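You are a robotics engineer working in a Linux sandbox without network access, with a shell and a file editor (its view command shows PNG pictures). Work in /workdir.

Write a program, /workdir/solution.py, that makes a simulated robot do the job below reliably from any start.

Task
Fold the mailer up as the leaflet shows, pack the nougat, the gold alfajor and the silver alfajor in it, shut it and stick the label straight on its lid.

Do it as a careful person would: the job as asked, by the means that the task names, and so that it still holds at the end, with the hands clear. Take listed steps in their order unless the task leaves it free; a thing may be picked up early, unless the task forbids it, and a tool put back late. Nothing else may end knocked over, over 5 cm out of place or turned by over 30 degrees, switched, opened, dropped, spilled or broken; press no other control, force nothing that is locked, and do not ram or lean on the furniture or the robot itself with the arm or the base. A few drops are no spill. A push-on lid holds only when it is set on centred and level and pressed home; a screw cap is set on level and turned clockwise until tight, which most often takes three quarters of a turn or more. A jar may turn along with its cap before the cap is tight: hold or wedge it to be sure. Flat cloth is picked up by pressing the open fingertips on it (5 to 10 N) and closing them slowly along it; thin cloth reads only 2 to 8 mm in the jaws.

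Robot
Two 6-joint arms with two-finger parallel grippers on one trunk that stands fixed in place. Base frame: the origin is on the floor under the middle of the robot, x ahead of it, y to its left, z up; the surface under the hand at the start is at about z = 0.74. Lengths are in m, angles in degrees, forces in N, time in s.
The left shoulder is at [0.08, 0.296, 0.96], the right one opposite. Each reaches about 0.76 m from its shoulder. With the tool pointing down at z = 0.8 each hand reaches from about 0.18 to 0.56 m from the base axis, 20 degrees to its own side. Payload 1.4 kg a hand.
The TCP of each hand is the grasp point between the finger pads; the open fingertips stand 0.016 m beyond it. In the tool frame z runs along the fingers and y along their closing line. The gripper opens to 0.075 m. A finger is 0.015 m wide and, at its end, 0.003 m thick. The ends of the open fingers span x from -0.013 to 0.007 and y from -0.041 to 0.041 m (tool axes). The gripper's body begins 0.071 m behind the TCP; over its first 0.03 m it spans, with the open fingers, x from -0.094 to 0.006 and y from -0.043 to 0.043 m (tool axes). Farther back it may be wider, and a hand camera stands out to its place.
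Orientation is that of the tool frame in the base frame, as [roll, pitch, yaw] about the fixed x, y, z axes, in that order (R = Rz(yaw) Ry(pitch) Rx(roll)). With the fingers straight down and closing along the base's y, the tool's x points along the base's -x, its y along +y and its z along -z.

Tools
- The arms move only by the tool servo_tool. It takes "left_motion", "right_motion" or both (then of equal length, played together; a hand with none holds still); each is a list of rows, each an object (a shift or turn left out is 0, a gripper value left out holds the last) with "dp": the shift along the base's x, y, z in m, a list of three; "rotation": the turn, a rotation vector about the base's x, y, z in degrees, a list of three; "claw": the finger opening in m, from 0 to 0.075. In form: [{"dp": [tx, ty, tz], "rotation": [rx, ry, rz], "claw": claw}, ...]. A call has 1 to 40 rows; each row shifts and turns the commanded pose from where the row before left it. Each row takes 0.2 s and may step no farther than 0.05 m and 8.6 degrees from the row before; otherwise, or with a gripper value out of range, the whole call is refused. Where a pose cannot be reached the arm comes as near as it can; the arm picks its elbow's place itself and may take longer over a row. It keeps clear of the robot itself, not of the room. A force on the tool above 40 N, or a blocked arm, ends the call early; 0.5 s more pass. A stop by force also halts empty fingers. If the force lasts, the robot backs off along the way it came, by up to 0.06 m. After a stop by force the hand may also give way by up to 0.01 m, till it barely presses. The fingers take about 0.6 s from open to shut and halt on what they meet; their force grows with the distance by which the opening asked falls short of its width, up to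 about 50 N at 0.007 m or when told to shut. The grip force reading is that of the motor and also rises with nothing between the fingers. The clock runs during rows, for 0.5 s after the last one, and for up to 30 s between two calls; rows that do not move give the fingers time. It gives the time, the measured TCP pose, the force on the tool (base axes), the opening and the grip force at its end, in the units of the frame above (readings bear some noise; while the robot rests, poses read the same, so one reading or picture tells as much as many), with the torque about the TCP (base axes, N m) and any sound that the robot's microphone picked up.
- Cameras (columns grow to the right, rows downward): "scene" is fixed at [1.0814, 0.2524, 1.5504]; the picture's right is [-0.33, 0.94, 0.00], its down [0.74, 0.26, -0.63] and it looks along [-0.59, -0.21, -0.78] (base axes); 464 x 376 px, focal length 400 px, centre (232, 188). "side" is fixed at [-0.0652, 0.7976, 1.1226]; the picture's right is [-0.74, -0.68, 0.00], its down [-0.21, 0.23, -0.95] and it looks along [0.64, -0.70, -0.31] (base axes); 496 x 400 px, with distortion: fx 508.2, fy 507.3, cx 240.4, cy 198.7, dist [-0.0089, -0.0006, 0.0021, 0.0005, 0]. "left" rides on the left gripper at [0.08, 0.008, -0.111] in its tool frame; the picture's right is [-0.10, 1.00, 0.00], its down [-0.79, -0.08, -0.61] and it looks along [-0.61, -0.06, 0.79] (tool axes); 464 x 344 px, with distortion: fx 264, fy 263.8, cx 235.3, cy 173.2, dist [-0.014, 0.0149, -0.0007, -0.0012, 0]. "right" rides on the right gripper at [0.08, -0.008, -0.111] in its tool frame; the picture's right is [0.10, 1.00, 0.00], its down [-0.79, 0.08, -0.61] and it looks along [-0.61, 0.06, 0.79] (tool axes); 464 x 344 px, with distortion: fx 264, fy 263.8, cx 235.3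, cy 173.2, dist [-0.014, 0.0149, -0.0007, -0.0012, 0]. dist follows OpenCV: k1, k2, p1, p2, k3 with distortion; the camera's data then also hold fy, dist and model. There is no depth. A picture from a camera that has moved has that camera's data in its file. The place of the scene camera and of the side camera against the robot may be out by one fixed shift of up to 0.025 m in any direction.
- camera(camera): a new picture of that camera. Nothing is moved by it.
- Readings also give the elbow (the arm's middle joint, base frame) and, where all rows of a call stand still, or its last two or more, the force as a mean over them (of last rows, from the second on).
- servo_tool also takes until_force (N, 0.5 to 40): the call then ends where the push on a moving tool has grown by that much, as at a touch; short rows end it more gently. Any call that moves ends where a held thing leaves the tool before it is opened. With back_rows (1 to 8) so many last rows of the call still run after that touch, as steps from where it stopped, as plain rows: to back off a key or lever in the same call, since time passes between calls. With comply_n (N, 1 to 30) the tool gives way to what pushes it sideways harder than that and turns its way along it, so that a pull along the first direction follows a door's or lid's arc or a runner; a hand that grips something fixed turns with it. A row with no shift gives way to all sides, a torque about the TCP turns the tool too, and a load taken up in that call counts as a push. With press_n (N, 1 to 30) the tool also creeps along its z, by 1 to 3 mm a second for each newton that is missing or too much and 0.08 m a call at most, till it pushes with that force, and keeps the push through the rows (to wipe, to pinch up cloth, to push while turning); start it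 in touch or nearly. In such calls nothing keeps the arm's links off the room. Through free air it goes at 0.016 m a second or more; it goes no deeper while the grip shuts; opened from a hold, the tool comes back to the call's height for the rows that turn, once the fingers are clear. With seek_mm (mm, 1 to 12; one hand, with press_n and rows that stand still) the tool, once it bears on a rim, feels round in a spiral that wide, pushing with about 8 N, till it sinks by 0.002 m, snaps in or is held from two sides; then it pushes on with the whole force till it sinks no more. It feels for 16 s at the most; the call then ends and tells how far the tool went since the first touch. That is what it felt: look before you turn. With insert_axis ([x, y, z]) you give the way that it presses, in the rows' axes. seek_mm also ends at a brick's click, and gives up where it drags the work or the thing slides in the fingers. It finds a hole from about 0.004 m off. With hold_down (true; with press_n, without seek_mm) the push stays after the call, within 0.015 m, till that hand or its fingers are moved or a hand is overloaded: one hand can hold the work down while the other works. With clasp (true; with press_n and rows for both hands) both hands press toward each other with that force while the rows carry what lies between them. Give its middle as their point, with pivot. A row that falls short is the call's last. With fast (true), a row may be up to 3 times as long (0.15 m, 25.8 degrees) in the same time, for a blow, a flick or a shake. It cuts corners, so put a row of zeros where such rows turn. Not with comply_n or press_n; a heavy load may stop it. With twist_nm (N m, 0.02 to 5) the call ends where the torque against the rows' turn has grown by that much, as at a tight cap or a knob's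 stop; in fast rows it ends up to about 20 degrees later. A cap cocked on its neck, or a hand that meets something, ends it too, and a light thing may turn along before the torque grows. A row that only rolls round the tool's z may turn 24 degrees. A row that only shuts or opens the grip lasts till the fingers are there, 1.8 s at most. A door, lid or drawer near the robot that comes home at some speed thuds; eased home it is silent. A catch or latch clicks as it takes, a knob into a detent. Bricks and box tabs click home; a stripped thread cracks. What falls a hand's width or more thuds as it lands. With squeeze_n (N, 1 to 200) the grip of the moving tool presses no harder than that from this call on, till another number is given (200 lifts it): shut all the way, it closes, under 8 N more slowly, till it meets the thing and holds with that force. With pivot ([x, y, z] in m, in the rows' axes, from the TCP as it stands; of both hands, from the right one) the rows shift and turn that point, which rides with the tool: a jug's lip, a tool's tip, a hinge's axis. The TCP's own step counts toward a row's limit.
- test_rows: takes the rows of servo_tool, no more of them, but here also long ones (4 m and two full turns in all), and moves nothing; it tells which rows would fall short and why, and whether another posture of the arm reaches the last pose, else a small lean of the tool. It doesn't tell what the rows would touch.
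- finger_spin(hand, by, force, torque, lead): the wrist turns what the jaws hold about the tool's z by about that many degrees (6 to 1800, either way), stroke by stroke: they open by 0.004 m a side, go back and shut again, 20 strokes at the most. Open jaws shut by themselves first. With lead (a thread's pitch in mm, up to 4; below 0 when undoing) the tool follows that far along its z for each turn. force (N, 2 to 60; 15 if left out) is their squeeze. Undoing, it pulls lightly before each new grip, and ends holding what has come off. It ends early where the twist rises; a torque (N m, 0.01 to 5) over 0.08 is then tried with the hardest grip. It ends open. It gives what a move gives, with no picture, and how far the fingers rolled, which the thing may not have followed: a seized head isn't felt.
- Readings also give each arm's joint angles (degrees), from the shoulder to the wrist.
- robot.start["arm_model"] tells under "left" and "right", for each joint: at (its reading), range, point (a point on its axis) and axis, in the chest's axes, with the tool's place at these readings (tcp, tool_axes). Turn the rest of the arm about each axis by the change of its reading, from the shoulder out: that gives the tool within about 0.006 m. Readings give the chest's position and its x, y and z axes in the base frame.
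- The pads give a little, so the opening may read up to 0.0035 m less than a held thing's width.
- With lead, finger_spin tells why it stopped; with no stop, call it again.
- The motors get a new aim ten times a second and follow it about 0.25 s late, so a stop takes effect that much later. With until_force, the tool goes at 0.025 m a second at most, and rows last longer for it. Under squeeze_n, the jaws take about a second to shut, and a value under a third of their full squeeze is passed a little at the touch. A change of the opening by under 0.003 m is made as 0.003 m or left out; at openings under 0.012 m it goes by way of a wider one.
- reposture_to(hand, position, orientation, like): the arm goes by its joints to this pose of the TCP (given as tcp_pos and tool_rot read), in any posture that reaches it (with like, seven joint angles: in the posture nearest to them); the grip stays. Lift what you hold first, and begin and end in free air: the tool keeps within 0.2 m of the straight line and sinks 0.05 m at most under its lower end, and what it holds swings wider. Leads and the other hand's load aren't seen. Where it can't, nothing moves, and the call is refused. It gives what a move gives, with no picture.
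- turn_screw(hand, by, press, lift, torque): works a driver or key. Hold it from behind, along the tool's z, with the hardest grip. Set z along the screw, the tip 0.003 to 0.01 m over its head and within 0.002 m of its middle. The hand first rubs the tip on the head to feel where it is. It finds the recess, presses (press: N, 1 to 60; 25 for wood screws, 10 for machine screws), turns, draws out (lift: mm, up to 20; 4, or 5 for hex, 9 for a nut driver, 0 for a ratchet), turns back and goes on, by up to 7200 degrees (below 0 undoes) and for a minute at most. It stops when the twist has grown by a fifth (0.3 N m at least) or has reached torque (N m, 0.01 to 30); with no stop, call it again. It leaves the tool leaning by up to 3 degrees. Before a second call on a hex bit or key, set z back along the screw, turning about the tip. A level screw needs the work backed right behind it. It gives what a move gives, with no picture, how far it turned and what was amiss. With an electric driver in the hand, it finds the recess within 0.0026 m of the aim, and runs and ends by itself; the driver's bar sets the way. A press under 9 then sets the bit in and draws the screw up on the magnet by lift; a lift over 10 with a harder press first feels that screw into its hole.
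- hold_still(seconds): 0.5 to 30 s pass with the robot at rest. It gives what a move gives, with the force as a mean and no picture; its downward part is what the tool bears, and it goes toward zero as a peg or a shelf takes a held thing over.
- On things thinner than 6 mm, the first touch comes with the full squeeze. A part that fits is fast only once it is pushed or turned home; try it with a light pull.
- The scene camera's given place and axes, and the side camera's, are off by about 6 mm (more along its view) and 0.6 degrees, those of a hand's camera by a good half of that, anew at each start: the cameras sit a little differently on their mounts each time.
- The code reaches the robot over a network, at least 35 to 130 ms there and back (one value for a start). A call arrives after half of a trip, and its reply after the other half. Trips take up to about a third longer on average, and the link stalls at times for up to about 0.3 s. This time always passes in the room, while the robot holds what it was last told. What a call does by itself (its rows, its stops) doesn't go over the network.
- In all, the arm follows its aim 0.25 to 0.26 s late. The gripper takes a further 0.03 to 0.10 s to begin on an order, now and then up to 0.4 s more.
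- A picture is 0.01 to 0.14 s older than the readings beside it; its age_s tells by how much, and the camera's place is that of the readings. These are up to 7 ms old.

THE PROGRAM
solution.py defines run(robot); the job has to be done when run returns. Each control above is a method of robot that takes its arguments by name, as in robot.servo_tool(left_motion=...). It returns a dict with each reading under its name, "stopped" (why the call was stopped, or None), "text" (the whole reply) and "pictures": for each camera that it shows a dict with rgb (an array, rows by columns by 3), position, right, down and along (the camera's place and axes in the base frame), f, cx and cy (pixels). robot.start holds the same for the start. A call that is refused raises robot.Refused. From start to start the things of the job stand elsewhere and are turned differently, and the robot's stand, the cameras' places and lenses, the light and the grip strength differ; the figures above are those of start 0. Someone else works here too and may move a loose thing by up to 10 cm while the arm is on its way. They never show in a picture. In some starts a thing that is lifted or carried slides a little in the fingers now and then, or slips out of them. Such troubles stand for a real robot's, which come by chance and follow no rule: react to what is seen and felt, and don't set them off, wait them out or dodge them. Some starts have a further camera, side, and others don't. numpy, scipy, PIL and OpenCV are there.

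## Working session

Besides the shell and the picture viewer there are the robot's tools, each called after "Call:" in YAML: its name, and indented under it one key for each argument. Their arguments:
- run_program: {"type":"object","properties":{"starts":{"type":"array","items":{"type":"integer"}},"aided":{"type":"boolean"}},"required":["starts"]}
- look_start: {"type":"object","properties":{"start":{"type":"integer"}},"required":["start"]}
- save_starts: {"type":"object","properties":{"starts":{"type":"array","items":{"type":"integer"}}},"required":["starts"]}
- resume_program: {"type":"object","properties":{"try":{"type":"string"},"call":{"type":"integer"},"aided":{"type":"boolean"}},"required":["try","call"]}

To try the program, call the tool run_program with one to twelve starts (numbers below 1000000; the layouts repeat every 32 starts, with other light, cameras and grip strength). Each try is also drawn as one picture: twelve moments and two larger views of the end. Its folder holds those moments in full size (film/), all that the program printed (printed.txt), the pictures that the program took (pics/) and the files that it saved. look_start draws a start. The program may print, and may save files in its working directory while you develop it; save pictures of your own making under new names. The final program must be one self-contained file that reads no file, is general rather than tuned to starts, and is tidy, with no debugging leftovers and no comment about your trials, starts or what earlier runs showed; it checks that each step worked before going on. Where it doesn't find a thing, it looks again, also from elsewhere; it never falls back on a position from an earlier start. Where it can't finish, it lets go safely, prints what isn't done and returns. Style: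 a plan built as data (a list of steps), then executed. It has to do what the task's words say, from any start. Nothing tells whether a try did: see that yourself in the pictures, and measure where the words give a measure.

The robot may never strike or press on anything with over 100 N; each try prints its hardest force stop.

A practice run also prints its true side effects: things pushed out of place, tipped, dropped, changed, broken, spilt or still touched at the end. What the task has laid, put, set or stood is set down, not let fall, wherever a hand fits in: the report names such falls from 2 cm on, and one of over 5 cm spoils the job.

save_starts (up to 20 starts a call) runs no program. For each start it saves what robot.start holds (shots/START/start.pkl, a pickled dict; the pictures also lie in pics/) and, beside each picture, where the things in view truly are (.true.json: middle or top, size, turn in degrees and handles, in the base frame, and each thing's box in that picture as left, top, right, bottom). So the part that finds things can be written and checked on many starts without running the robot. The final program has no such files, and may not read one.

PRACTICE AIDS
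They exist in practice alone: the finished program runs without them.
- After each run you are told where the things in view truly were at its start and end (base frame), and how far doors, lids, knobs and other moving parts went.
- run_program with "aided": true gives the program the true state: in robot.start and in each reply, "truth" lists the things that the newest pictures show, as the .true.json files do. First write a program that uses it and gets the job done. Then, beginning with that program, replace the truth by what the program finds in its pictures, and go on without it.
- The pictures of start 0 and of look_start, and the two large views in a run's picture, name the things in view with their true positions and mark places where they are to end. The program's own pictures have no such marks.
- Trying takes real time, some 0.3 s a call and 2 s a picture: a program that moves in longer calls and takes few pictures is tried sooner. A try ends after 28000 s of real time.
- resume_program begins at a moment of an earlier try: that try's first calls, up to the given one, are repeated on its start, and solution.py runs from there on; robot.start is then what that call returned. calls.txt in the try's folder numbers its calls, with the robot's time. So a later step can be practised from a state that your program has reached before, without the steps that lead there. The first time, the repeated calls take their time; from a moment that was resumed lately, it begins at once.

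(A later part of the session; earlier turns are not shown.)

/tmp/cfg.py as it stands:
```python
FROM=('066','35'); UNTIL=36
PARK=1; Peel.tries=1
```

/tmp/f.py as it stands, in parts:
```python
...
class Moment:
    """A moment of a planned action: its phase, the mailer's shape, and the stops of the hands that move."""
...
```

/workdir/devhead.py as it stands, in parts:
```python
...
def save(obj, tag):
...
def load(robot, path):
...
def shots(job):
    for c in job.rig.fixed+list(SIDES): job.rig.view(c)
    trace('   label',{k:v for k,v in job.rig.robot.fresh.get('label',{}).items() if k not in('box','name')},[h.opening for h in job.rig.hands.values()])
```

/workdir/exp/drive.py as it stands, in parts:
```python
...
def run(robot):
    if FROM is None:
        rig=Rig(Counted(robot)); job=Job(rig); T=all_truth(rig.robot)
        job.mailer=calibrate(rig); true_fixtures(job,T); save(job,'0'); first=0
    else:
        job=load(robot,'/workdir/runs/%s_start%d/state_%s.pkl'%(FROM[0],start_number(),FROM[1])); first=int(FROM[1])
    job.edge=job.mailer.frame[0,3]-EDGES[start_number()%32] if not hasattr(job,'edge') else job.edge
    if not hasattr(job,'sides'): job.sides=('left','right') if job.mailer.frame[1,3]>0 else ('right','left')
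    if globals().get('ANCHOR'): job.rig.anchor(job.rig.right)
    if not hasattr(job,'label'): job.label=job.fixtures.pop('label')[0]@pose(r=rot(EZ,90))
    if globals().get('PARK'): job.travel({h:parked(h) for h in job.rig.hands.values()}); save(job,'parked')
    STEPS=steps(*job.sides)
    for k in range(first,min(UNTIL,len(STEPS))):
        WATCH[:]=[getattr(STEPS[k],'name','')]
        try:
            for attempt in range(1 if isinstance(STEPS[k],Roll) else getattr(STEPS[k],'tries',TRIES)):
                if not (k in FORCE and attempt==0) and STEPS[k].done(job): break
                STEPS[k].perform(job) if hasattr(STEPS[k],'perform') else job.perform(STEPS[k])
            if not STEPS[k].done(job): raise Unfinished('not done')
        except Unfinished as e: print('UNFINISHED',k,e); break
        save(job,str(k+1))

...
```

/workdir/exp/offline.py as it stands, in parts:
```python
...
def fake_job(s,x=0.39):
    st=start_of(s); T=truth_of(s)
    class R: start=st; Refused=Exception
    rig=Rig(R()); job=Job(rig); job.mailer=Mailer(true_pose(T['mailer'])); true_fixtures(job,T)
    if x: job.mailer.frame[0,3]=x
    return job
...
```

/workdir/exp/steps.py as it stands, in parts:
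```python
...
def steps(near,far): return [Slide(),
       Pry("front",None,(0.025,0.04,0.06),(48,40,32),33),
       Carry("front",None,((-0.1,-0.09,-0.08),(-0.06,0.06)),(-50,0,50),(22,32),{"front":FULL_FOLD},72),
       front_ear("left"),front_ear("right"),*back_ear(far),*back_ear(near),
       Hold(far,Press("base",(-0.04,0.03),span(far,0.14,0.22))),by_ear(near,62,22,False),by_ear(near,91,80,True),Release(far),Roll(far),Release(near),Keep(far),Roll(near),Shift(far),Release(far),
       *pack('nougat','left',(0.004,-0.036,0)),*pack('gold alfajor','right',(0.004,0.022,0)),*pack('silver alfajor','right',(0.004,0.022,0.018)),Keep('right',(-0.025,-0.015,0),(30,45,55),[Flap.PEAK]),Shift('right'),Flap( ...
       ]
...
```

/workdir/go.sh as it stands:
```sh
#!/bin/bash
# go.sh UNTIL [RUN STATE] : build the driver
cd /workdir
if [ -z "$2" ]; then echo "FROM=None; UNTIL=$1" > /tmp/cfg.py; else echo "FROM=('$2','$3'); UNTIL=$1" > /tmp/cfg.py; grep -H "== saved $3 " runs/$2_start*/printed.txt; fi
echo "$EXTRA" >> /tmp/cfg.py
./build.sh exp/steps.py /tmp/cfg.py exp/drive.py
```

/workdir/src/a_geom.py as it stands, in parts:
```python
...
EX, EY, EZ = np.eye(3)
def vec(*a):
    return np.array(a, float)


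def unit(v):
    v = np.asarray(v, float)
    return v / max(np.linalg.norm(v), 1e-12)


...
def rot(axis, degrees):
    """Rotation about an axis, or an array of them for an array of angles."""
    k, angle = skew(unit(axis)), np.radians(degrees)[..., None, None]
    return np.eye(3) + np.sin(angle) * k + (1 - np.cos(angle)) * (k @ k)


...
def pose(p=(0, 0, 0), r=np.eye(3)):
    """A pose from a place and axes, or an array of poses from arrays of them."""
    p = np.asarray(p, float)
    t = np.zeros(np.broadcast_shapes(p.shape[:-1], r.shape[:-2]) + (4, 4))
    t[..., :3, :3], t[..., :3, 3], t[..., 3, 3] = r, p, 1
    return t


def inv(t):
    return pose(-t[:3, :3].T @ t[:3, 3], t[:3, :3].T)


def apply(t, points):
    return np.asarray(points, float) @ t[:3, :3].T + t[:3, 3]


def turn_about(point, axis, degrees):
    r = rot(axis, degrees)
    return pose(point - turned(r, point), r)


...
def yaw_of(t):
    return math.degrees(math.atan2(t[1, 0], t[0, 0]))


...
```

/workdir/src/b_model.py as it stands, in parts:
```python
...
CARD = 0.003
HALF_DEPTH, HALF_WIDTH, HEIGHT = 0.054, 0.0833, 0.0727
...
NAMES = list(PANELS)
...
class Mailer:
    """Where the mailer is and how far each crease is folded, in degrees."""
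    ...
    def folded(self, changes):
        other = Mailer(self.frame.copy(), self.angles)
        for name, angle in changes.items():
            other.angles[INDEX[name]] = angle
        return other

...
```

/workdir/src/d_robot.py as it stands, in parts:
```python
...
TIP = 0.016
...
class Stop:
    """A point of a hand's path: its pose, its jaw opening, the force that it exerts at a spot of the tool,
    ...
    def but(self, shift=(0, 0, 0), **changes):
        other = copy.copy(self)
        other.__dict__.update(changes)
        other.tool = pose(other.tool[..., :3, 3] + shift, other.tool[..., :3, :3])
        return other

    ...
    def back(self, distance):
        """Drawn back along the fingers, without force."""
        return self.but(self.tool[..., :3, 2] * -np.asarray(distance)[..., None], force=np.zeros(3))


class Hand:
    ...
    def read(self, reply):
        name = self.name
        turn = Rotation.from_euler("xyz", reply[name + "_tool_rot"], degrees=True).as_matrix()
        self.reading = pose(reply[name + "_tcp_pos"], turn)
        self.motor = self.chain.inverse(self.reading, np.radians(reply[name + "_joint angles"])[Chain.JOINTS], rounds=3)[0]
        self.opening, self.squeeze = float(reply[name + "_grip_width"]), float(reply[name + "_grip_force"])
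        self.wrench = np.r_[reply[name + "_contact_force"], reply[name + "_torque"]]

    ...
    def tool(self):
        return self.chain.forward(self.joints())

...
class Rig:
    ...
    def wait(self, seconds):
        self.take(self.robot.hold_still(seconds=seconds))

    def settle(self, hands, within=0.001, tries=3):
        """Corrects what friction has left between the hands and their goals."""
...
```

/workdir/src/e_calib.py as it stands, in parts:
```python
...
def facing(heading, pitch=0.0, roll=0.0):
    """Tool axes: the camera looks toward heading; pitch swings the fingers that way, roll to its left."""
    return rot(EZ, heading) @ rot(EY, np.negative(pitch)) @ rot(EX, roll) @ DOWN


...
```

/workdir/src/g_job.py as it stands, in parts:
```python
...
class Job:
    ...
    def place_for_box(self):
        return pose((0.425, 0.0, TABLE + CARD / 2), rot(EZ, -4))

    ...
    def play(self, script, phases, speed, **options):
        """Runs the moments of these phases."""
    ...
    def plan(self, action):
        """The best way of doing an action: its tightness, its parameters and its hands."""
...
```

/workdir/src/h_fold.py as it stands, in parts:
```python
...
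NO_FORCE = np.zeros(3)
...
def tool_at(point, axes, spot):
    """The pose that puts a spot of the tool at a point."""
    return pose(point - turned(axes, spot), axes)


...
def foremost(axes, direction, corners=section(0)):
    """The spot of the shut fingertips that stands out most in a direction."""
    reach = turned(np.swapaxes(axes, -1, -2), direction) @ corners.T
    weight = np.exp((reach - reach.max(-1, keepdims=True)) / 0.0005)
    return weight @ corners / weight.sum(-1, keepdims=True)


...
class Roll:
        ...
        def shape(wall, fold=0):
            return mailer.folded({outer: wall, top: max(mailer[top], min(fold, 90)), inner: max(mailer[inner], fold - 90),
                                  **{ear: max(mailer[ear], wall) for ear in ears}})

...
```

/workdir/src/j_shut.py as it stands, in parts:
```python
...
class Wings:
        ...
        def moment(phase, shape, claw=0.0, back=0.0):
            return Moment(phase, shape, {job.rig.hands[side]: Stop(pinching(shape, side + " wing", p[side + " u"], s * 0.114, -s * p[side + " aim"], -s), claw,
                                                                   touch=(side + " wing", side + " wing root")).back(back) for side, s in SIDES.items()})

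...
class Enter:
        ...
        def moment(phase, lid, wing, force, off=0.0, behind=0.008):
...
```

```bash
cd /workdir; sed -n 1,200p src/h_fold.py
```

```text
# ---------------------------------------------------------------- holding the mailer

NO_FORCE = np.zeros(3)
TILT = 10.0


def tool_at(point, axes, spot):
    """The pose that puts a spot of the tool at a point."""
    return pose(point - turned(axes, spot), axes)


def section(height):
    """The corners of the shut fingers' cross section at that height over their tips."""
    heights, *sizes = np.array(FINGER_SECTIONS)[::-1].T
    back, front, thick = (np.interp(TIP - height, heights, size) for size in sizes)
    return np.array(box_corners((back, front), (-thick, thick), (TIP - height,)))


def foremost(axes, direction, corners=section(0)):
    """The spot of the shut fingertips that stands out most in a direction."""
    reach = turned(np.swapaxes(axes, -1, -2), direction) @ corners.T
    weight = np.exp((reach - reach.max(-1, keepdims=True)) / 0.0005)
    return weight @ corners / weight.sum(-1, keepdims=True)


def on_panel(mailer, panel, u, v, w=0.0):
    return apply(mailer.poses()[INDEX[panel]], np.stack(np.broadcast_arrays(u, v, w), -1))


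def scaled(amount, direction):
    return np.asarray(amount)[..., None] * direction


def stop_of(script, phase, hand):
    return next(moment.stops[hand] for moment in reversed(script) if moment.phase == phase and hand in moment.stops)


class Press:
    """Holds a flat panel down with the shut fingertips."""

    def __init__(self, panel, us, vs):
        self.panel, self.us, self.vs = panel, us, vs

    def ranges(self, hand):
        return {"hold u": self.us, "hold v": self.vs, "hold heading": (-140, 140), "hold pitch": (-10, 10, 50), "hold roll": (-35, 0, 35)}

    def script(self, job, p, hand):
        """Where the hand starts, and the moments up to the hold."""
        mailer = job.mailer
        axes = facing(yaw_of(mailer.frame) + p["hold heading"], p["hold pitch"], p["hold roll"])
        point = on_panel(mailer, self.panel, p["hold u"], p["hold v"], CARD / 2)
        down = Stop(tool_at(point, axes, foremost(axes, -EZ)), 0.0, -10 * EZ)
        return down.but(EZ * 0.04, force=NO_FORCE), [Moment("hold", mailer, {hand: down})]

    def take(self, job, script, hand):
        down = stop_of(script, "hold", hand)
        job.rig.move({hand: down.but(EZ * 0.006, force=NO_FORCE)}, 0.08)
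        job.rig.move({hand: [down.but(force=NO_FORCE), down]}, 0.03)

    def leave(self, job, script, hand):
        down = stop_of(script, "hold", hand).but(force=NO_FORCE)
        job.rig.move({hand: [down, down.but(EZ * 0.01), down.but(EZ * 0.04)]}, 0.08)


class Slide:
    """Drags the flat blank under the open fingertips until its front wall juts out over the table's edge."""

    tries = 4

    def done(self, job):
        return job.overhang() > 0.018

    def ways(self, job):
        return [(hand,) for hand in sorted(job.rig.hands.values(), key=lambda hand: -hand.side * job.mailer.frame[1, 3])]

    def ranges(self, job, hand):
        return {"heading": (-130, 130), "pitch": (0, 10, 45), "u": (-0.01, 0.02, 0.02)}

    def script(self, job, p, hand):
        mailer, goal = job.mailer, job.place_for_blank()
        axes = facing(yaw_of(mailer.frame) + p["heading"], p["pitch"])
        down = Stop(tool_at(on_panel(mailer, "base", p["u"], 0, CARD / 2), axes, vec(0.007, 0, TIP)), 0.05, -5 * EZ)
        there = down.carried(goal @ inv(mailer.frame)).but(-EX * 0.012, force=-5 * EZ - 3 * EX)
        return [Moment("start", mailer, {hand: down.but(EZ * 0.04, force=NO_FORCE)}), Moment("down", mailer, {hand: down.but(EZ * 0.005, force=NO_FORCE)}),
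                Moment("press", mailer, {hand: down.but(force=NO_FORCE)}), Moment("press", mailer, {hand: down}),
                Moment("drag", mailer, {hand: down.but(-EX * 0.005, force=there.force)}),
                Moment("drag", Mailer(goal), {hand: there}), Moment("up", Mailer(goal), {hand: there.but(force=NO_FORCE)}),
                Moment("up", Mailer(goal), {hand: there.but(EZ * 0.06, force=NO_FORCE)})]

    def run(self, job, script, hand):
        script = script()
        job.play(script, "down", 0.08)
        job.play(script, "press", 0.03)
        job.play(script, "drag", 0.03)
        job.mailer = job.mailer.moved(hand.tool() @ inv(stop_of(script, "press", hand).tool))
        job.mailer.frame = pose((*job.mailer.frame[:2, 3], TABLE + CARD / 2), rot(EZ, yaw_of(job.mailer.frame)))
        job.play(script, "up", 0.08)
        job.look(shift=0.02, turn=5, reach=40)


# ---------------------------------------------------------------- folding

FULL_FOLD = 141.0
DWELL = 7.0


def set_after(peak):
    """The angle that a crease keeps after it was held at the peak."""
    return 0.63 * (peak - 10)


def outward(panel):
    return np.array(PANELS[panel][2] + (0,), float)


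def hands_for(job, name):
    """The named hand, or both with the nearer one first."""
    hands = job.rig.hands
    return [hands[name]] if name else sorted(hands.values(), key=lambda hand: -hand.side * job.mailer.frame[1, 3])


def crease_heading(panel, flip):
    """The heading along a crease of the flat blank, with the panel on the hand's left (flip 1) or right."""
    out = outward(panel)
    return wrap(math.degrees(math.atan2(out[1], out[0])) - 90 * flip)


def flips(job, hand, panel):
    """The flips that the hand's wrist can turn to, the easier one first."""
    turn = {flip: abs(wrap(yaw_of(job.mailer.frame) + crease_heading(panel, flip) - bearing(hand, job.mailer.frame[:3, 3]))) for flip in (1, -1)}
    return sorted((flip for flip in turn if turn[flip] < 130), key=turn.get)


def length_of(panel):
    """How far a panel reaches from its crease, without its tabs."""
    return (OUTLINES[INDEX[panel]] - CREASE_POINT[INDEX[panel]]).dot(outward(panel)).max() - 0.004 * panel.endswith("inner")


class Pry:
    """Raises a panel off the table with one hand: a fingertip presses at the crease,
    the other finger's pad grips the panel's edge, and the hand rolls over. Part of the bend stays."""

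    SQUEEZE, PRESS, tries = 7.0, 12.0, 8

    def __init__(self, panel, hand, along, rolls, enough):
        self.panel, self.hand, self.along, self.rolls, self.enough = panel, hand, along, rolls, enough
        self.slips = 0

    def done(self, job):
        return job.mailer[self.panel] > self.enough

    def ways(self, job):
        return [(hand, flip, roll) for roll in self.rolls for hand in hands_for(job, self.hand) for flip in flips(job, hand, self.panel)]

    def ranges(self, job, *way):
        return {"side": (-1, 1), "along": self.along, "pitch": (-12, 2, 14), "end pitch": (-25, 2, 40)}

    def script(self, job, p, hand, flip, roll):
        mailer, out, i = job.mailer, outward(self.panel), INDEX[self.panel]
        frame, begin = mailer.frame[:3, :3], max(mailer[self.panel], 0)
        reach = length_of(self.panel) * math.cos(math.radians(begin))
        opening = min(0.075, reach + 0.009)
        spare = float(np.clip(opening - reach, 0.0045, 0.007))
        tilt = math.degrees(CARD / opening) + (1.2, 2.0, 0.6)[self.slips % 3] if begin < 5 else 0.0
        along = p["along"] * (np.sign(p["side"]) if self.panel == "front" else 1)
        pivot = apply(mailer.frame, CREASE_POINT[i] + scaled(along, np.abs(np.cross(out, EZ))) + out * (reach + spare - opening) + EZ * CARD / 2)

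        def stop(angle, claw):
            pitch = p["pitch"] + (p["end pitch"] - p["pitch"]) * max(0.0, angle - 12) / (roll - 12)
            axes = frame @ rot(CREASE_AXIS[i], angle - tilt) @ facing(crease_heading(self.panel, flip), pitch)
            tip = np.stack(np.broadcast_arrays(np.clip(pitch * 0.002, -0.007, 0.007), -flip * claw / 2, TIP), -1)
            return Stop(tool_at(pivot, axes, tip), claw, -self.PRESS * EZ, ("all", "table"), tip)

        down, left = stop(0, opening), mailer.folded({self.panel: set_after(begin + roll)})
        off = stop(roll, opening).but(force=NO_FORCE)
        wide = stop(0, min(0.075, opening + 0.014 * (begin > 12))).but(force=NO_FORCE)
        return [Moment("start", mailer, {hand: wide.but(EZ * 0.045, touch=(self.panel,))}), Moment("near", mailer, {hand: wide.but(EZ * 0.007)}),
                Moment("press", mailer, {hand: down.but(force=NO_FORCE)}), Moment("press", mailer, {hand: down}),
                *(Moment("roll", mailer.folded({self.panel: begin + angle}), {hand: stop(angle, opening - spare - 0.002)}) for angle in np.linspace(0, roll, 6)[1:]),
                Moment("leave", left, {hand: off}), Moment("leave", left, {hand: off.but(EZ * 0.012)}),
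                Moment("leave", left, {hand: stop(roll / 2, opening).but(EZ * 0.05, force=NO_FORCE)})]

    def run(self, job, script, hand, flip, roll):
        script, rig = script(), job.rig
        opening = stop_of(script, "press", hand).claw
        empty = opening - 0.021
        job.play(script, "near", 0.08)
        rig.settle([hand], 0.001, 2)
        job.play(script, "press", 0.03)
        rig.grip(hand, empty, squeeze_n=self.SQUEEZE)
        trace("  opening", hand.opening, opening)  #dev
        self.slips += 1
        if hand.opening > empty + 0.003:
            job.play(script, "roll", 0.08, jaws=False)
            if hand.opening > empty + 0.003:
                rig.wait(4.0)
                job.mailer, self.slips = script[-1].mailer, self.slips - 1
            trace("  opening", hand.opening)  #dev
```

```bash
cd /workdir; ls shots/14 shots/14/pics; python3 - <<'E'
import json,glob
for f in glob.glob('shots/14/pics/*scene.true.json'):
    for t in json.load(open(f))['things']:
        if 'mailer ' not in t['name']: print(t)
E
```

```text
shots/14:
pics
start.pkl

shots/14/pics:
000_left.json
000_left.png
000_left.true.json
000_right.json
000_right.png
000_right.true.json
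000_scene.json
000_scene.png
000_scene.true.json
000_side.json
000_side.png
000_side.true.json
{'name': 'mailer', 'centre': [0.456, 0.097, 0.741], 'size': [0.166, 0.108, 0.003], 'yaw': -85.0, 'tilt': 0, 'foot_top_z': [0.74, 0.743], 'box': [193, 209, 262, 270]}
{'name': 'nougat', 'centre': [0.643, 0.29, 0.748], 'size': [0.085, 0.04, 0.016], 'yaw': -30.0, 'tilt': 0, 'foot_top_z': [0.74, 0.756], 'box': [99, 250, 131, 286]}
{'name': 'gold alfajor', 'centre': [0.465, -0.243, 0.749], 'size': [0.055, 0.055, 0.018], 'yaw': -52.0, 'tilt': 0, 'foot_top_z': [0.74, 0.758]}
{'name': 'silver alfajor', 'centre': [0.514, -0.333, 0.749], 'size': [0.055, 0.055, 0.018], 'yaw': 104.0, 'tilt': 0, 'foot_top_z': [0.74, 0.758]}
{'name': 'label', 'centre': [0.549, -0.16, 0.815], 'size': [0.055, 0.085, 0.0], 'yaw': -93.0, 'tilt': 0, 'foot_top_z': [0.814, 0.816], 'box': [220, 133, 250, 150]}
{'name': 'label feeder', 'centre': [0.59, -0.163, 0.777], 'size': [0.12, 0.118, 0.075], 'yaw': -93.0, 'tilt': 0, 'foot_top_z': [0.74, 0.815], 'box': [196, 122, 250, 177]}
```

```bash
cd /workdir; python3 - <<'E'
import cv2,numpy as np
ims=[]
for f in ['runs/068_start14/pics/634_right.png','runs/068_start14/pics/639_right.png','runs/068_start14/pics/632_side.png']:
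    im=cv2.imread(f); im=cv2.resize(im,None,fx=1.3,fy=1.3,interpolation=cv2.INTER_CUBIC); ims.append(im[:440])
row1=np.hstack(ims)
ims=[]
for s in (0,3,5,10,14,20,26):
    import glob
    f=glob.glob(f'shots/{s}/pics/000_side.png')
    if f:
        im=cv2.imread(f[0])[60:330,220:]; ims.append(cv2.resize(im,None,fx=1.6,fy=1.6,interpolation=cv2.INTER_CUBIC))
h=min(i.shape[0] for i in ims); row2=np.hstack([i[:h] for i in ims[:4]])
W=max(row1.shape[1],row2.shape[1])
pad=lambda r: np.pad(r,((0,0),(0,W-r.shape[1]),(0,0)))
cv2.imwrite('/tmp/m.png',np.vstack([pad(row1),pad(row2)]))
E
```

```text
(no output)
```

View /tmp/m.png

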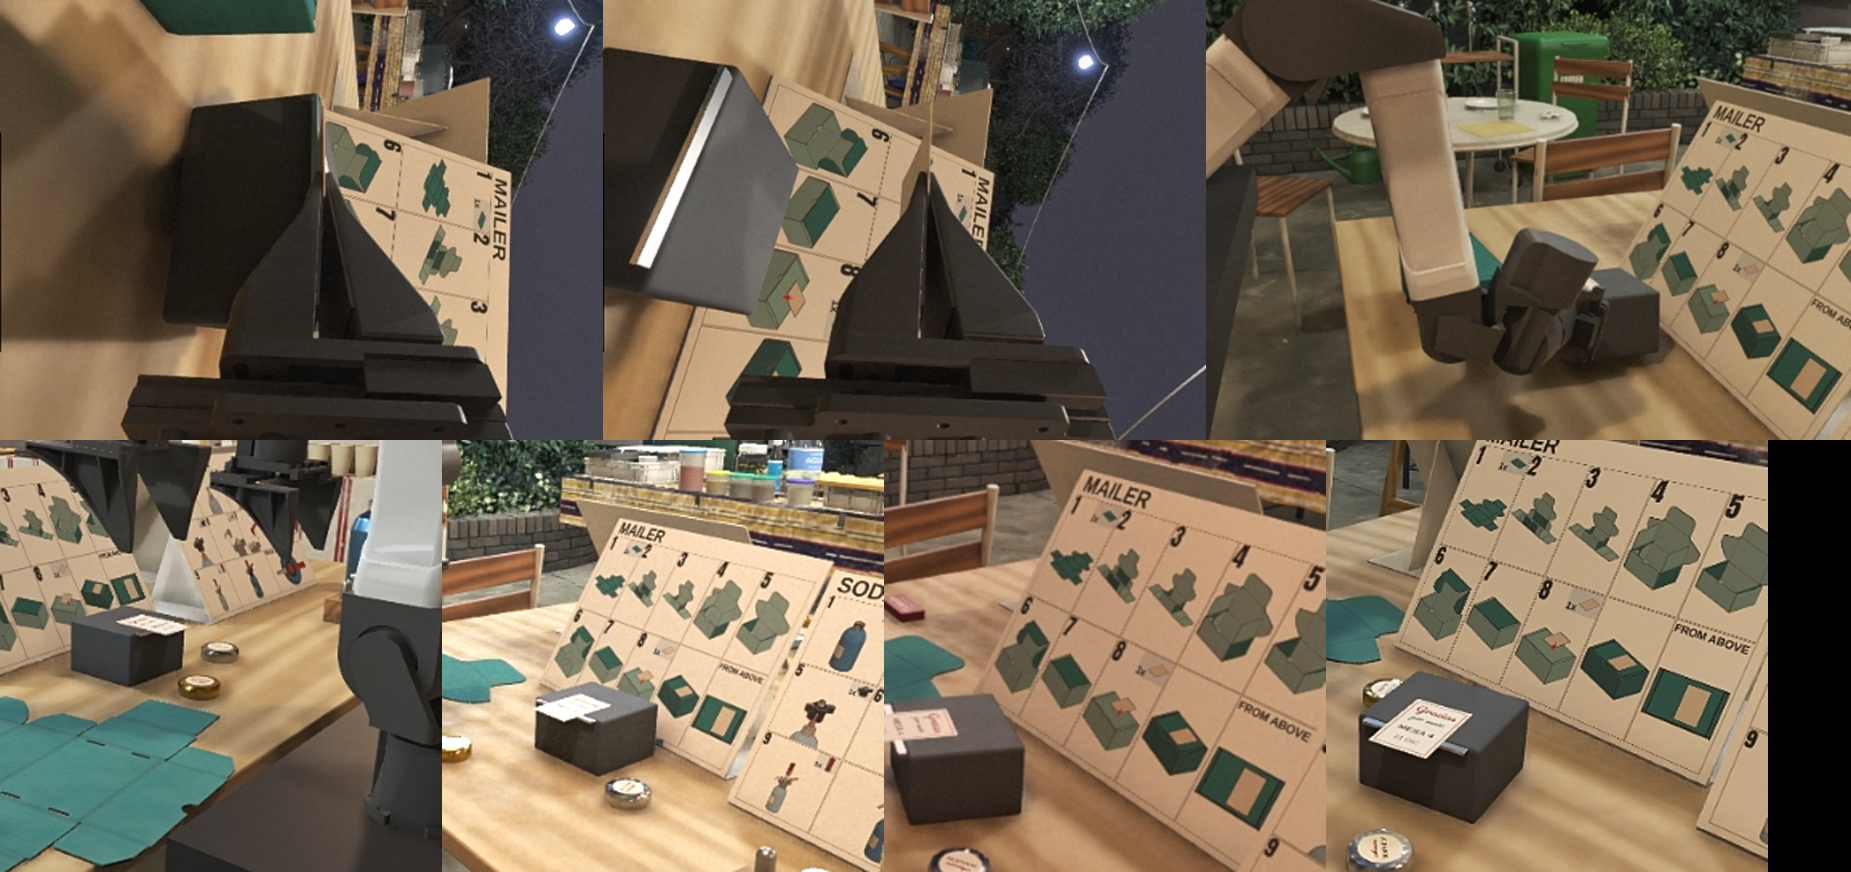

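```bash
cd /workdir; cat > src/k_label.py <<'E'


# ---------------------------------------------------------------- the label

LABEL_LENGTH, LABEL_WIDTH = 0.085, 0.055


def label_place(mailer, turn):
    """The label's frame on the lid; its x points from the end that the fingers hold to the far one."""
    return mailer.frame @ pose((0.002, -0.021, HEIGHT + CARD / 2), rot(EZ, turn))


def dab(job, place, along, p, opening=0.0):
    """A hand presses the label on with its fingertips."""
    axes = facing(yaw_of(job.mailer.frame) + p["heading"], p["pitch"], p["roll"])
    spot = vec(0.007, 0, TIP) if opening else foremost(axes, -EZ)
    return Stop(tool_at(apply(place, EX * along), axes, spot), opening, -6 * EZ, ("lid",), spot)


def laying(job, p, hand, grip, turn):
    """The moments in which a label, held with this grip, is laid on the lid and held down while the fingers leave it."""
    place, other = label_place(job.mailer, turn), job.other(hand)
    held = Stop(place @ turn_about(EX * LABEL_LENGTH / 2, EY, p["slope"]) @ np.linalg.inv(grip), 0.0, touch=("lid", "front"))
    loose, down = held.but(EZ * 0.004, claw=0.008), dab(job, place, LABEL_LENGTH / 2 - 0.012, p)
    light = down.but(force=NO_FORCE)
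    stops = [("start", {hand: held.but(EZ * 0.025), other: light.but(EZ * 0.075)}), ("near", {hand: held.but(EZ * 0.01), other: light.but(EZ * 0.02)}),
             ("lay", {hand: held}), ("press", {other: light}), ("press", {other: down}), ("loose", {hand: loose}), ("out", {hand: loose.back(0.045)}),
             ("leave", {other: light}), ("leave", {other: light.but(EZ * 0.04)})]
    return [Moment(phase, job.mailer, stop) for phase, stop in stops]


LAYING_RANGES = {"slope": (6, 8, 22), "heading": (-140, 140), "pitch": (-10, 10, 45), "roll": (-35, 0, 35)}


class Peel:
    """Pinches the end of the label that juts out from the feeder, with a grip that also serves to lay it, and peels it off."""

    tries, OPENING, BITE = 3, 0.022, 0.018
    name = "label"  #dev

    def done(self, job):
        return any(hand.carries == "label" for hand in job.rig.hands.values())

    def ways(self, job):
        return [(hand, flip, turn) for hand in (job.rig.right, job.rig.left) for turn in (0, 180) for flip in (1, -1)]

    def ranges(self, job, *way):
        return {"aim": (-92, 92), "dip": (6, 8, 20), "v": (-0.015, 0, 0.015), **LAYING_RANGES}

    def held(self, p, flip, dip):
        """The tool's pose in the label's frame."""
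        tip = np.stack(np.broadcast_arrays(self.BITE - LABEL_LENGTH / 2 - 0.007 * np.abs(np.sin(np.radians(p["aim"]))), p["v"], 0), -1)
        return tool_at(tip, rot(EZ, p["aim"]) @ rot(EY, dip) @ np.array([flip * EY, flip * EZ, EX]).T, EZ * TIP)

    def script(self, job, p, hand, flip, turn):
        around = Stop(job.label @ self.held(p, flip, p["dip"]), self.OPENING, touch=("label feeder",))
        shut, along = around.but(claw=0.0), job.label[:3, 0]
        stops = [("start", around.but(-along * 0.03)), ("around", around), ("shut", shut), ("peel", shut.but(EZ * 0.06))]
        return [Moment(phase, job.mailer, {hand: stop}) for phase, stop in stops] + \
            [Moment("later", job.mailer, moment.stops) for moment in laying(job, p, hand, np.linalg.inv(self.held(p, flip, 0 * p["dip"])), turn)[2::2]]

    def run(self, job, script, hand, flip, turn):
        script, rig = script(), job.rig
        job.play(script, "around", 0.04)
        rig.settle([hand], 0.001, 2)
        job.play(script, "shut", 0.02)
        rig.grip(hand, 0.0)
        shots(job)  #dev
        grip = inv(hand.tool()) @ job.label
        flat = np.array([unit(grip[:3, 0] * (1, 0, 1)), np.cross(flip * EY, unit(grip[:3, 0] * (1, 0, 1))), flip * EY]).T
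        hand.carries, hand.grip = "label", pose(grip[:3, 3] * (1, 0, 1), flat)
        save(job, "gripped")  #dev
        PEEL(job, hand)  #dev


class Stick:
    """Lays the label on the lid. The other hand holds its far end down while the fingers let go of the near one."""

    tries = 1
    name = "label"  #dev

    def done(self, job):
        return not any(hand.carries for hand in job.rig.hands.values())

    def ways(self, job):
        return [(hand, turn) for hand in job.rig.hands.values() if hand.carries for turn in (0, 180)]

    def ranges(self, job, *way):
        return LAYING_RANGES

    def script(self, job, p, hand, turn):
        return laying(job, p, hand, hand.grip, turn)

    def run(self, job, script, hand, turn):
        script, rig = script(), job.rig
        shots(job)  #dev
        job.play(script, "near", 0.06)
        rig.settle([hand], 0.001, 3)
        job.play(script, "lay", 0.02)
        shots(job)  #dev
        job.play(script, "press", 0.03)
        rig.wait(1.0)
        shots(job)  #dev
        job.play(script, "loose", 0.02)
        shots(job)  #dev
        job.play(script, "out", 0.03)
        shots(job)  #dev
        hand.carries, job.label = None, label_place(job.mailer, turn)
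        job.play(script, "leave", 0.06)
        shots(job)  #dev
E
sed -i 's/Tuck(),Peel()/Tuck(),Peel(),Stick()/' exp/steps.py
sed -i "s/; first=int(FROM\[1\])/; first=globals().get('FIRST') or int(FROM[1])/" exp/drive.py
cat exp/offline.py exp/s2.py dev.py | head -90; grep -n "FINGER_SECTIONS =" -A4 src/c_vision.py
```

```text
exec(open('/workdir/dev.py').read()); exec(open('/workdir/exp/steps.py').read())
def fake_job(s,x=0.39):
    st=start_of(s); T=truth_of(s)
    class R: start=st; Refused=Exception
    rig=Rig(R()); job=Job(rig); job.mailer=Mailer(true_pose(T['mailer'])); true_fixtures(job,T)
    if x: job.mailer.frame[0,3]=x
    return job
def dry(job,first,last,STEPS=None):
    out=[]
    for k,a in enumerate((STEPS or steps_of(job))[:last]):
        if k==0: continue
        if isinstance(a,Release): job.kept.remove(job.rig.hands[a.side]); continue
        if k<first and isinstance(a,(Pry,Carry)) and not getattr(a,'keep',0):
            job.mailer=job.mailer.folded({a.panel:a.enough+4}) if isinstance(a,Pry) else a.rest(job.mailer); continue
        w=0
        for n in range(3):
            worst,p,way=job.plan(a); sc=a.script(job,p,*way); w=max(w,worst)
            for m in sc:
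                if m.phase=='later': continue
                job.mailer=m.mailer
                for h,st in m.stops.items(): h.motor=h.solve(st.tool)[0]; h.goal=st.tool; h.claw=float(st.claw); h.load=st.load(); h.touch=st.touch
            if getattr(a,'keep',0) or isinstance(a,(Keep,Hold)): job.kept.append(way[0])
            if a.done(job): break
        out.append((k,w,way[0].name[0]))
    return out
def dry2(job,acts):
    class R: n=0
    if job.rig.robot is None: job.rig.robot=R()
    for a in acts:
        if isinstance(a,Release): job.kept.remove(job.rig.hands[a.side]); continue
        worst,p,way=job.plan(a)
        for m in a.script(job,p,*way):
            if m.phase=='later': continue
            job.mailer=m.mailer
            for h,st in m.stops.items(): h.motor=h.solve(st.tool)[0]-h.offset; h.goal=st.tool; h.claw=float(st.claw); h.load=st.load(); h.touch=st.touch
        if getattr(a,'keep',0) or isinstance(a,(Keep,Hold)): job.kept.append(way[0])
if __name__=='__main__':
  first,last=map(int,sys.argv[1].split(':'))
  for s in map(int,sys.argv[2:]):
    job=fake_job(s); print('start',s,job.mailer.frame[:2,3],round(yaw_of(job.mailer.frame)))
    dry(job,first,last)
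exec(open('/workdir/exp/offline.py').read().split("if __name__")[0])
d=load_state('/workdir/runs/062_start14/state_34.pkl'); job=d['obj']
class R: n=0
job.rig.robot=R()
a=Tuck()
for way in a.ways(job):
    cost,worst,p=choose(lambda p: judge(a.script(job,p,*way),job.solids(),job.kept),a.ranges(job,*way))
    print(way[0].name,round(cost,2),round(worst,2),{k:round(v,3) for k,v in p.items()})
    judge.verbose=max(0.6,worst-0.05); judge(a.script(job,p,*way),job.solids(),job.kept); judge.verbose=False
for m in a.script(job,p,*way):
    print(m.phase,[(h.name[0],[apply(inv(job.mailer.frame)@s.tool,(0.007,k*s.claw/2,TIP)) for k in (1,-1)],s.force) for h,s in m.stops.items()])
import pickle,json,glob,os,sys,time
for f in sorted(glob.glob('/workdir/src/*.py')): exec(compile(open(f).read(),f,'exec'))
exec(open('/workdir/devhead.py').read())
def truth_of(s):
    T={}
    for f in glob.glob(f'/workdir/shots/{s}/pics/*.true.json'):
        for t in json.load(open(f))['things']: T.setdefault(t['name'],t)
    return T
def start_of(s): return pickle.load(open(f'/workdir/shots/{s}/start.pkl','rb'))
def true_frame(m): return pose([*m['centre'][:2],0.7415],rot(EZ,m['yaw']+90))
def overlay(view,mailer,scale=2,flip=False):
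    img=cv2.resize(view.rgb.astype('u1'),None,fx=scale,fy=scale,interpolation=cv2.INTER_CUBIC)
    hid=cv2.resize(view.hidden,None,fx=scale,fy=scale); cs,_=cv2.findContours(hid,cv2.RETR_LIST,cv2.CHAIN_APPROX_NONE); cv2.drawContours(img,cs,-1,(90,90,255),1)
    if mailer is not None:
        poses=mailer.poses(); P=np.einsum("nij,nj->ni",poses[EDGE_OWNER,:3,:3],EDGE_POINT)+poses[EDGE_OWNER,:3,3]
        f,r=cast(poses,view.pose[:3,3],P); uv,z=view.project(P); vis=(r>1-0.005/np.maximum(z,.01))&(z>0.02)
        for u in uv[vis]: cv2.circle(img,tuple(np.round((u+.5)*scale-.5).astype(int)),0,(255,255,0),-1)
        o,pts,px,n,w=outline_in(view,poses)
        if len(px):
            off,found,seen=find_rims(view,px,n,3)
            for u,f in zip(px,found&(abs(off)<1.5)): cv2.circle(img,tuple(np.round((u+.5)*scale-.5).astype(int)),1,(0,255,0) if f else (255,0,0),-1)
    return np.ascontiguousarray(img[::-1,::-1]) if flip else img
def tile(imgs,path,cols=2,labels=None):
    h=max(i.shape[0] for i in imgs); w=max(i.shape[1] for i in imgs); W=np.zeros((h*((len(imgs)+cols-1)//cols),w*cols,3),'u1')
    for k,i in enumerate(imgs):
        W[h*(k//cols):h*(k//cols)+i.shape[0],w*(k%cols):w*(k%cols)+i.shape[1]]=i
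        if labels: cv2.putText(W,str(labels[k]),(w*(k%cols)+3,h*(k//cols)+14),0,0.5,(255,255,0))
    cv2.imwrite(path,W[...,::-1])
10:FINGER_SECTIONS = [(0.016, -0.007, 0.007, 0.003), (-0.011, -0.028, 0.007, 0.007), (-0.045, -0.056, 0.008, 0.020),
11-                   (-0.064, -0.098, 0.008, 0.024), (-0.080, -0.098, 0.008, 0.024)]
12-
13-
14-def gripper_pieces(opening):
```

```bash
cd /workdir; cat > exp/l1.py <<'E'
exec(open('/workdir/exp/offline.py').read().split("if __name__")[0])
SHUT={n:90 for n in NAMES[1:]}
for s in map(int,sys.argv[1:]):
    job=fake_job(s); job.label=job.fixtures.pop('label')[0]@pose(r=rot(EZ,90)); job.things={}
    job.mailer=Mailer(job.place_for_box()).folded(SHUT)
    print(s,job.label[:2,3].round(3),round(yaw_of(job.label)),end=' '); job.plan(Peel())
E
(timeout 560 python3 exp/l1.py $(seq 0 31) > /tmp/l1.txt 2>&1 &)
EXTRA='FIRST=35
def PEEL(job,hand):
    b=hand.held(); a=job.label[:3,0]
    for d in (0.008,0.016,0.025,0.04):
        job.rig.move({hand:b.but(-a*d+EZ*0.003)},0.03); show_move(job,"pull",[hand]); trace(hand.push().round(1),hand.wrench[:3]); job.rig.view("scene"); trace(job.rig.robot.fresh.get("label feeder"),job.rig.robot.fresh.get("label"))
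    job.rig.move({hand:b.but(-a*0.04+EZ*0.06)},0.05); shots(job)
' ./go.sh 36 068 parked; sleep 20; cat /tmp/l1.txt
```

```text
runs/068_start14/printed.txt:== saved parked call 528 sim 1144 real 8 {'servo_tool': [2, 8, 0, 1144]}
0 [ 0.529 -0.093] -4 PLAN Peel label ['right', 1, 0] cost 1.86 worst 0.38 1 aim=15.8 dip=19.7 v=-0.00749 slope=19.3 heading=55.7 pitch=-10 roll=-11.2 call 0
1 [ 0.516 -0.279] -2 PLAN Peel label ['right', 1, 0] cost 1.58 worst 0.37 1 aim=25.6 dip=18.1 v=0.00813 slope=22 heading=-9.2 pitch=11.9 roll=-12.2 call 0
2 [ 0.478 -0.16 ] -14 PLAN Peel label ['left', 1, 0] cost 0.49 worst 0.20 5 aim=24 dip=8.59 v=-0.00258 slope=18 heading=-16.1 pitch=4.48 roll=4.08 call 0
3 [ 0.574 -0.336] 7 PLAN Peel label ['right', 1, 0] cost 0.77 worst 0.23 1 aim=20.4 dip=10.4 v=0.00271 slope=20.7 heading=-5.44 pitch=11.1 roll=-15.4 call 0
4 [ 0.492 -0.224] 11 PLAN Peel label ['right', 1, 0] cost 1.37 worst 0.15 1 aim=23.2 dip=17.6 v=0.000675 slope=22 heading=5.04 pitch=16.5 roll=-19 call 0
5 [ 0.455 -0.136] -19 PLAN Peel label ['right', 1, 0] cost 2.29 worst 0.52 1 aim=15.8 dip=20 v=0.015 slope=18.8 heading=-9.35 pitch=15.6 roll=-27 call 0
6 [ 0.428 -0.19 ] 17 PLAN Peel label ['right', 1, 0] cost 1.88 worst 0.41 1 aim=22 dip=19.2 v=-0.0104 slope=21.4 heading=11.5 pitch=7.05 roll=-25.2 call 0
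7 [ 0.508 -0.239] 14 PLAN Peel label ['right', 1, 0] cost 1.15 worst 0.17 1 aim=22.1 dip=13.4 v=-0.00527 slope=21.4 heading=-140 pitch=26.6 roll=22.6 call 0
8 [ 0.519 -0.279] -31 PLAN Peel label ['right', -1, 0] cost 0.85 worst 0.37 2 aim=-4.52 dip=14 v=-0.00364 slope=18.1 heading=39.5 pitch=3.24 roll=-10.2 call 0
9 [ 0.545 -0.209] 10 PLAN Peel label ['right', 1, 0] cost 1.27 worst 0.16 1 aim=20.9 dip=17.6 v=-0.00451 slope=21 heading=2.99 pitch=1.62 roll=-17.7 call 0
```

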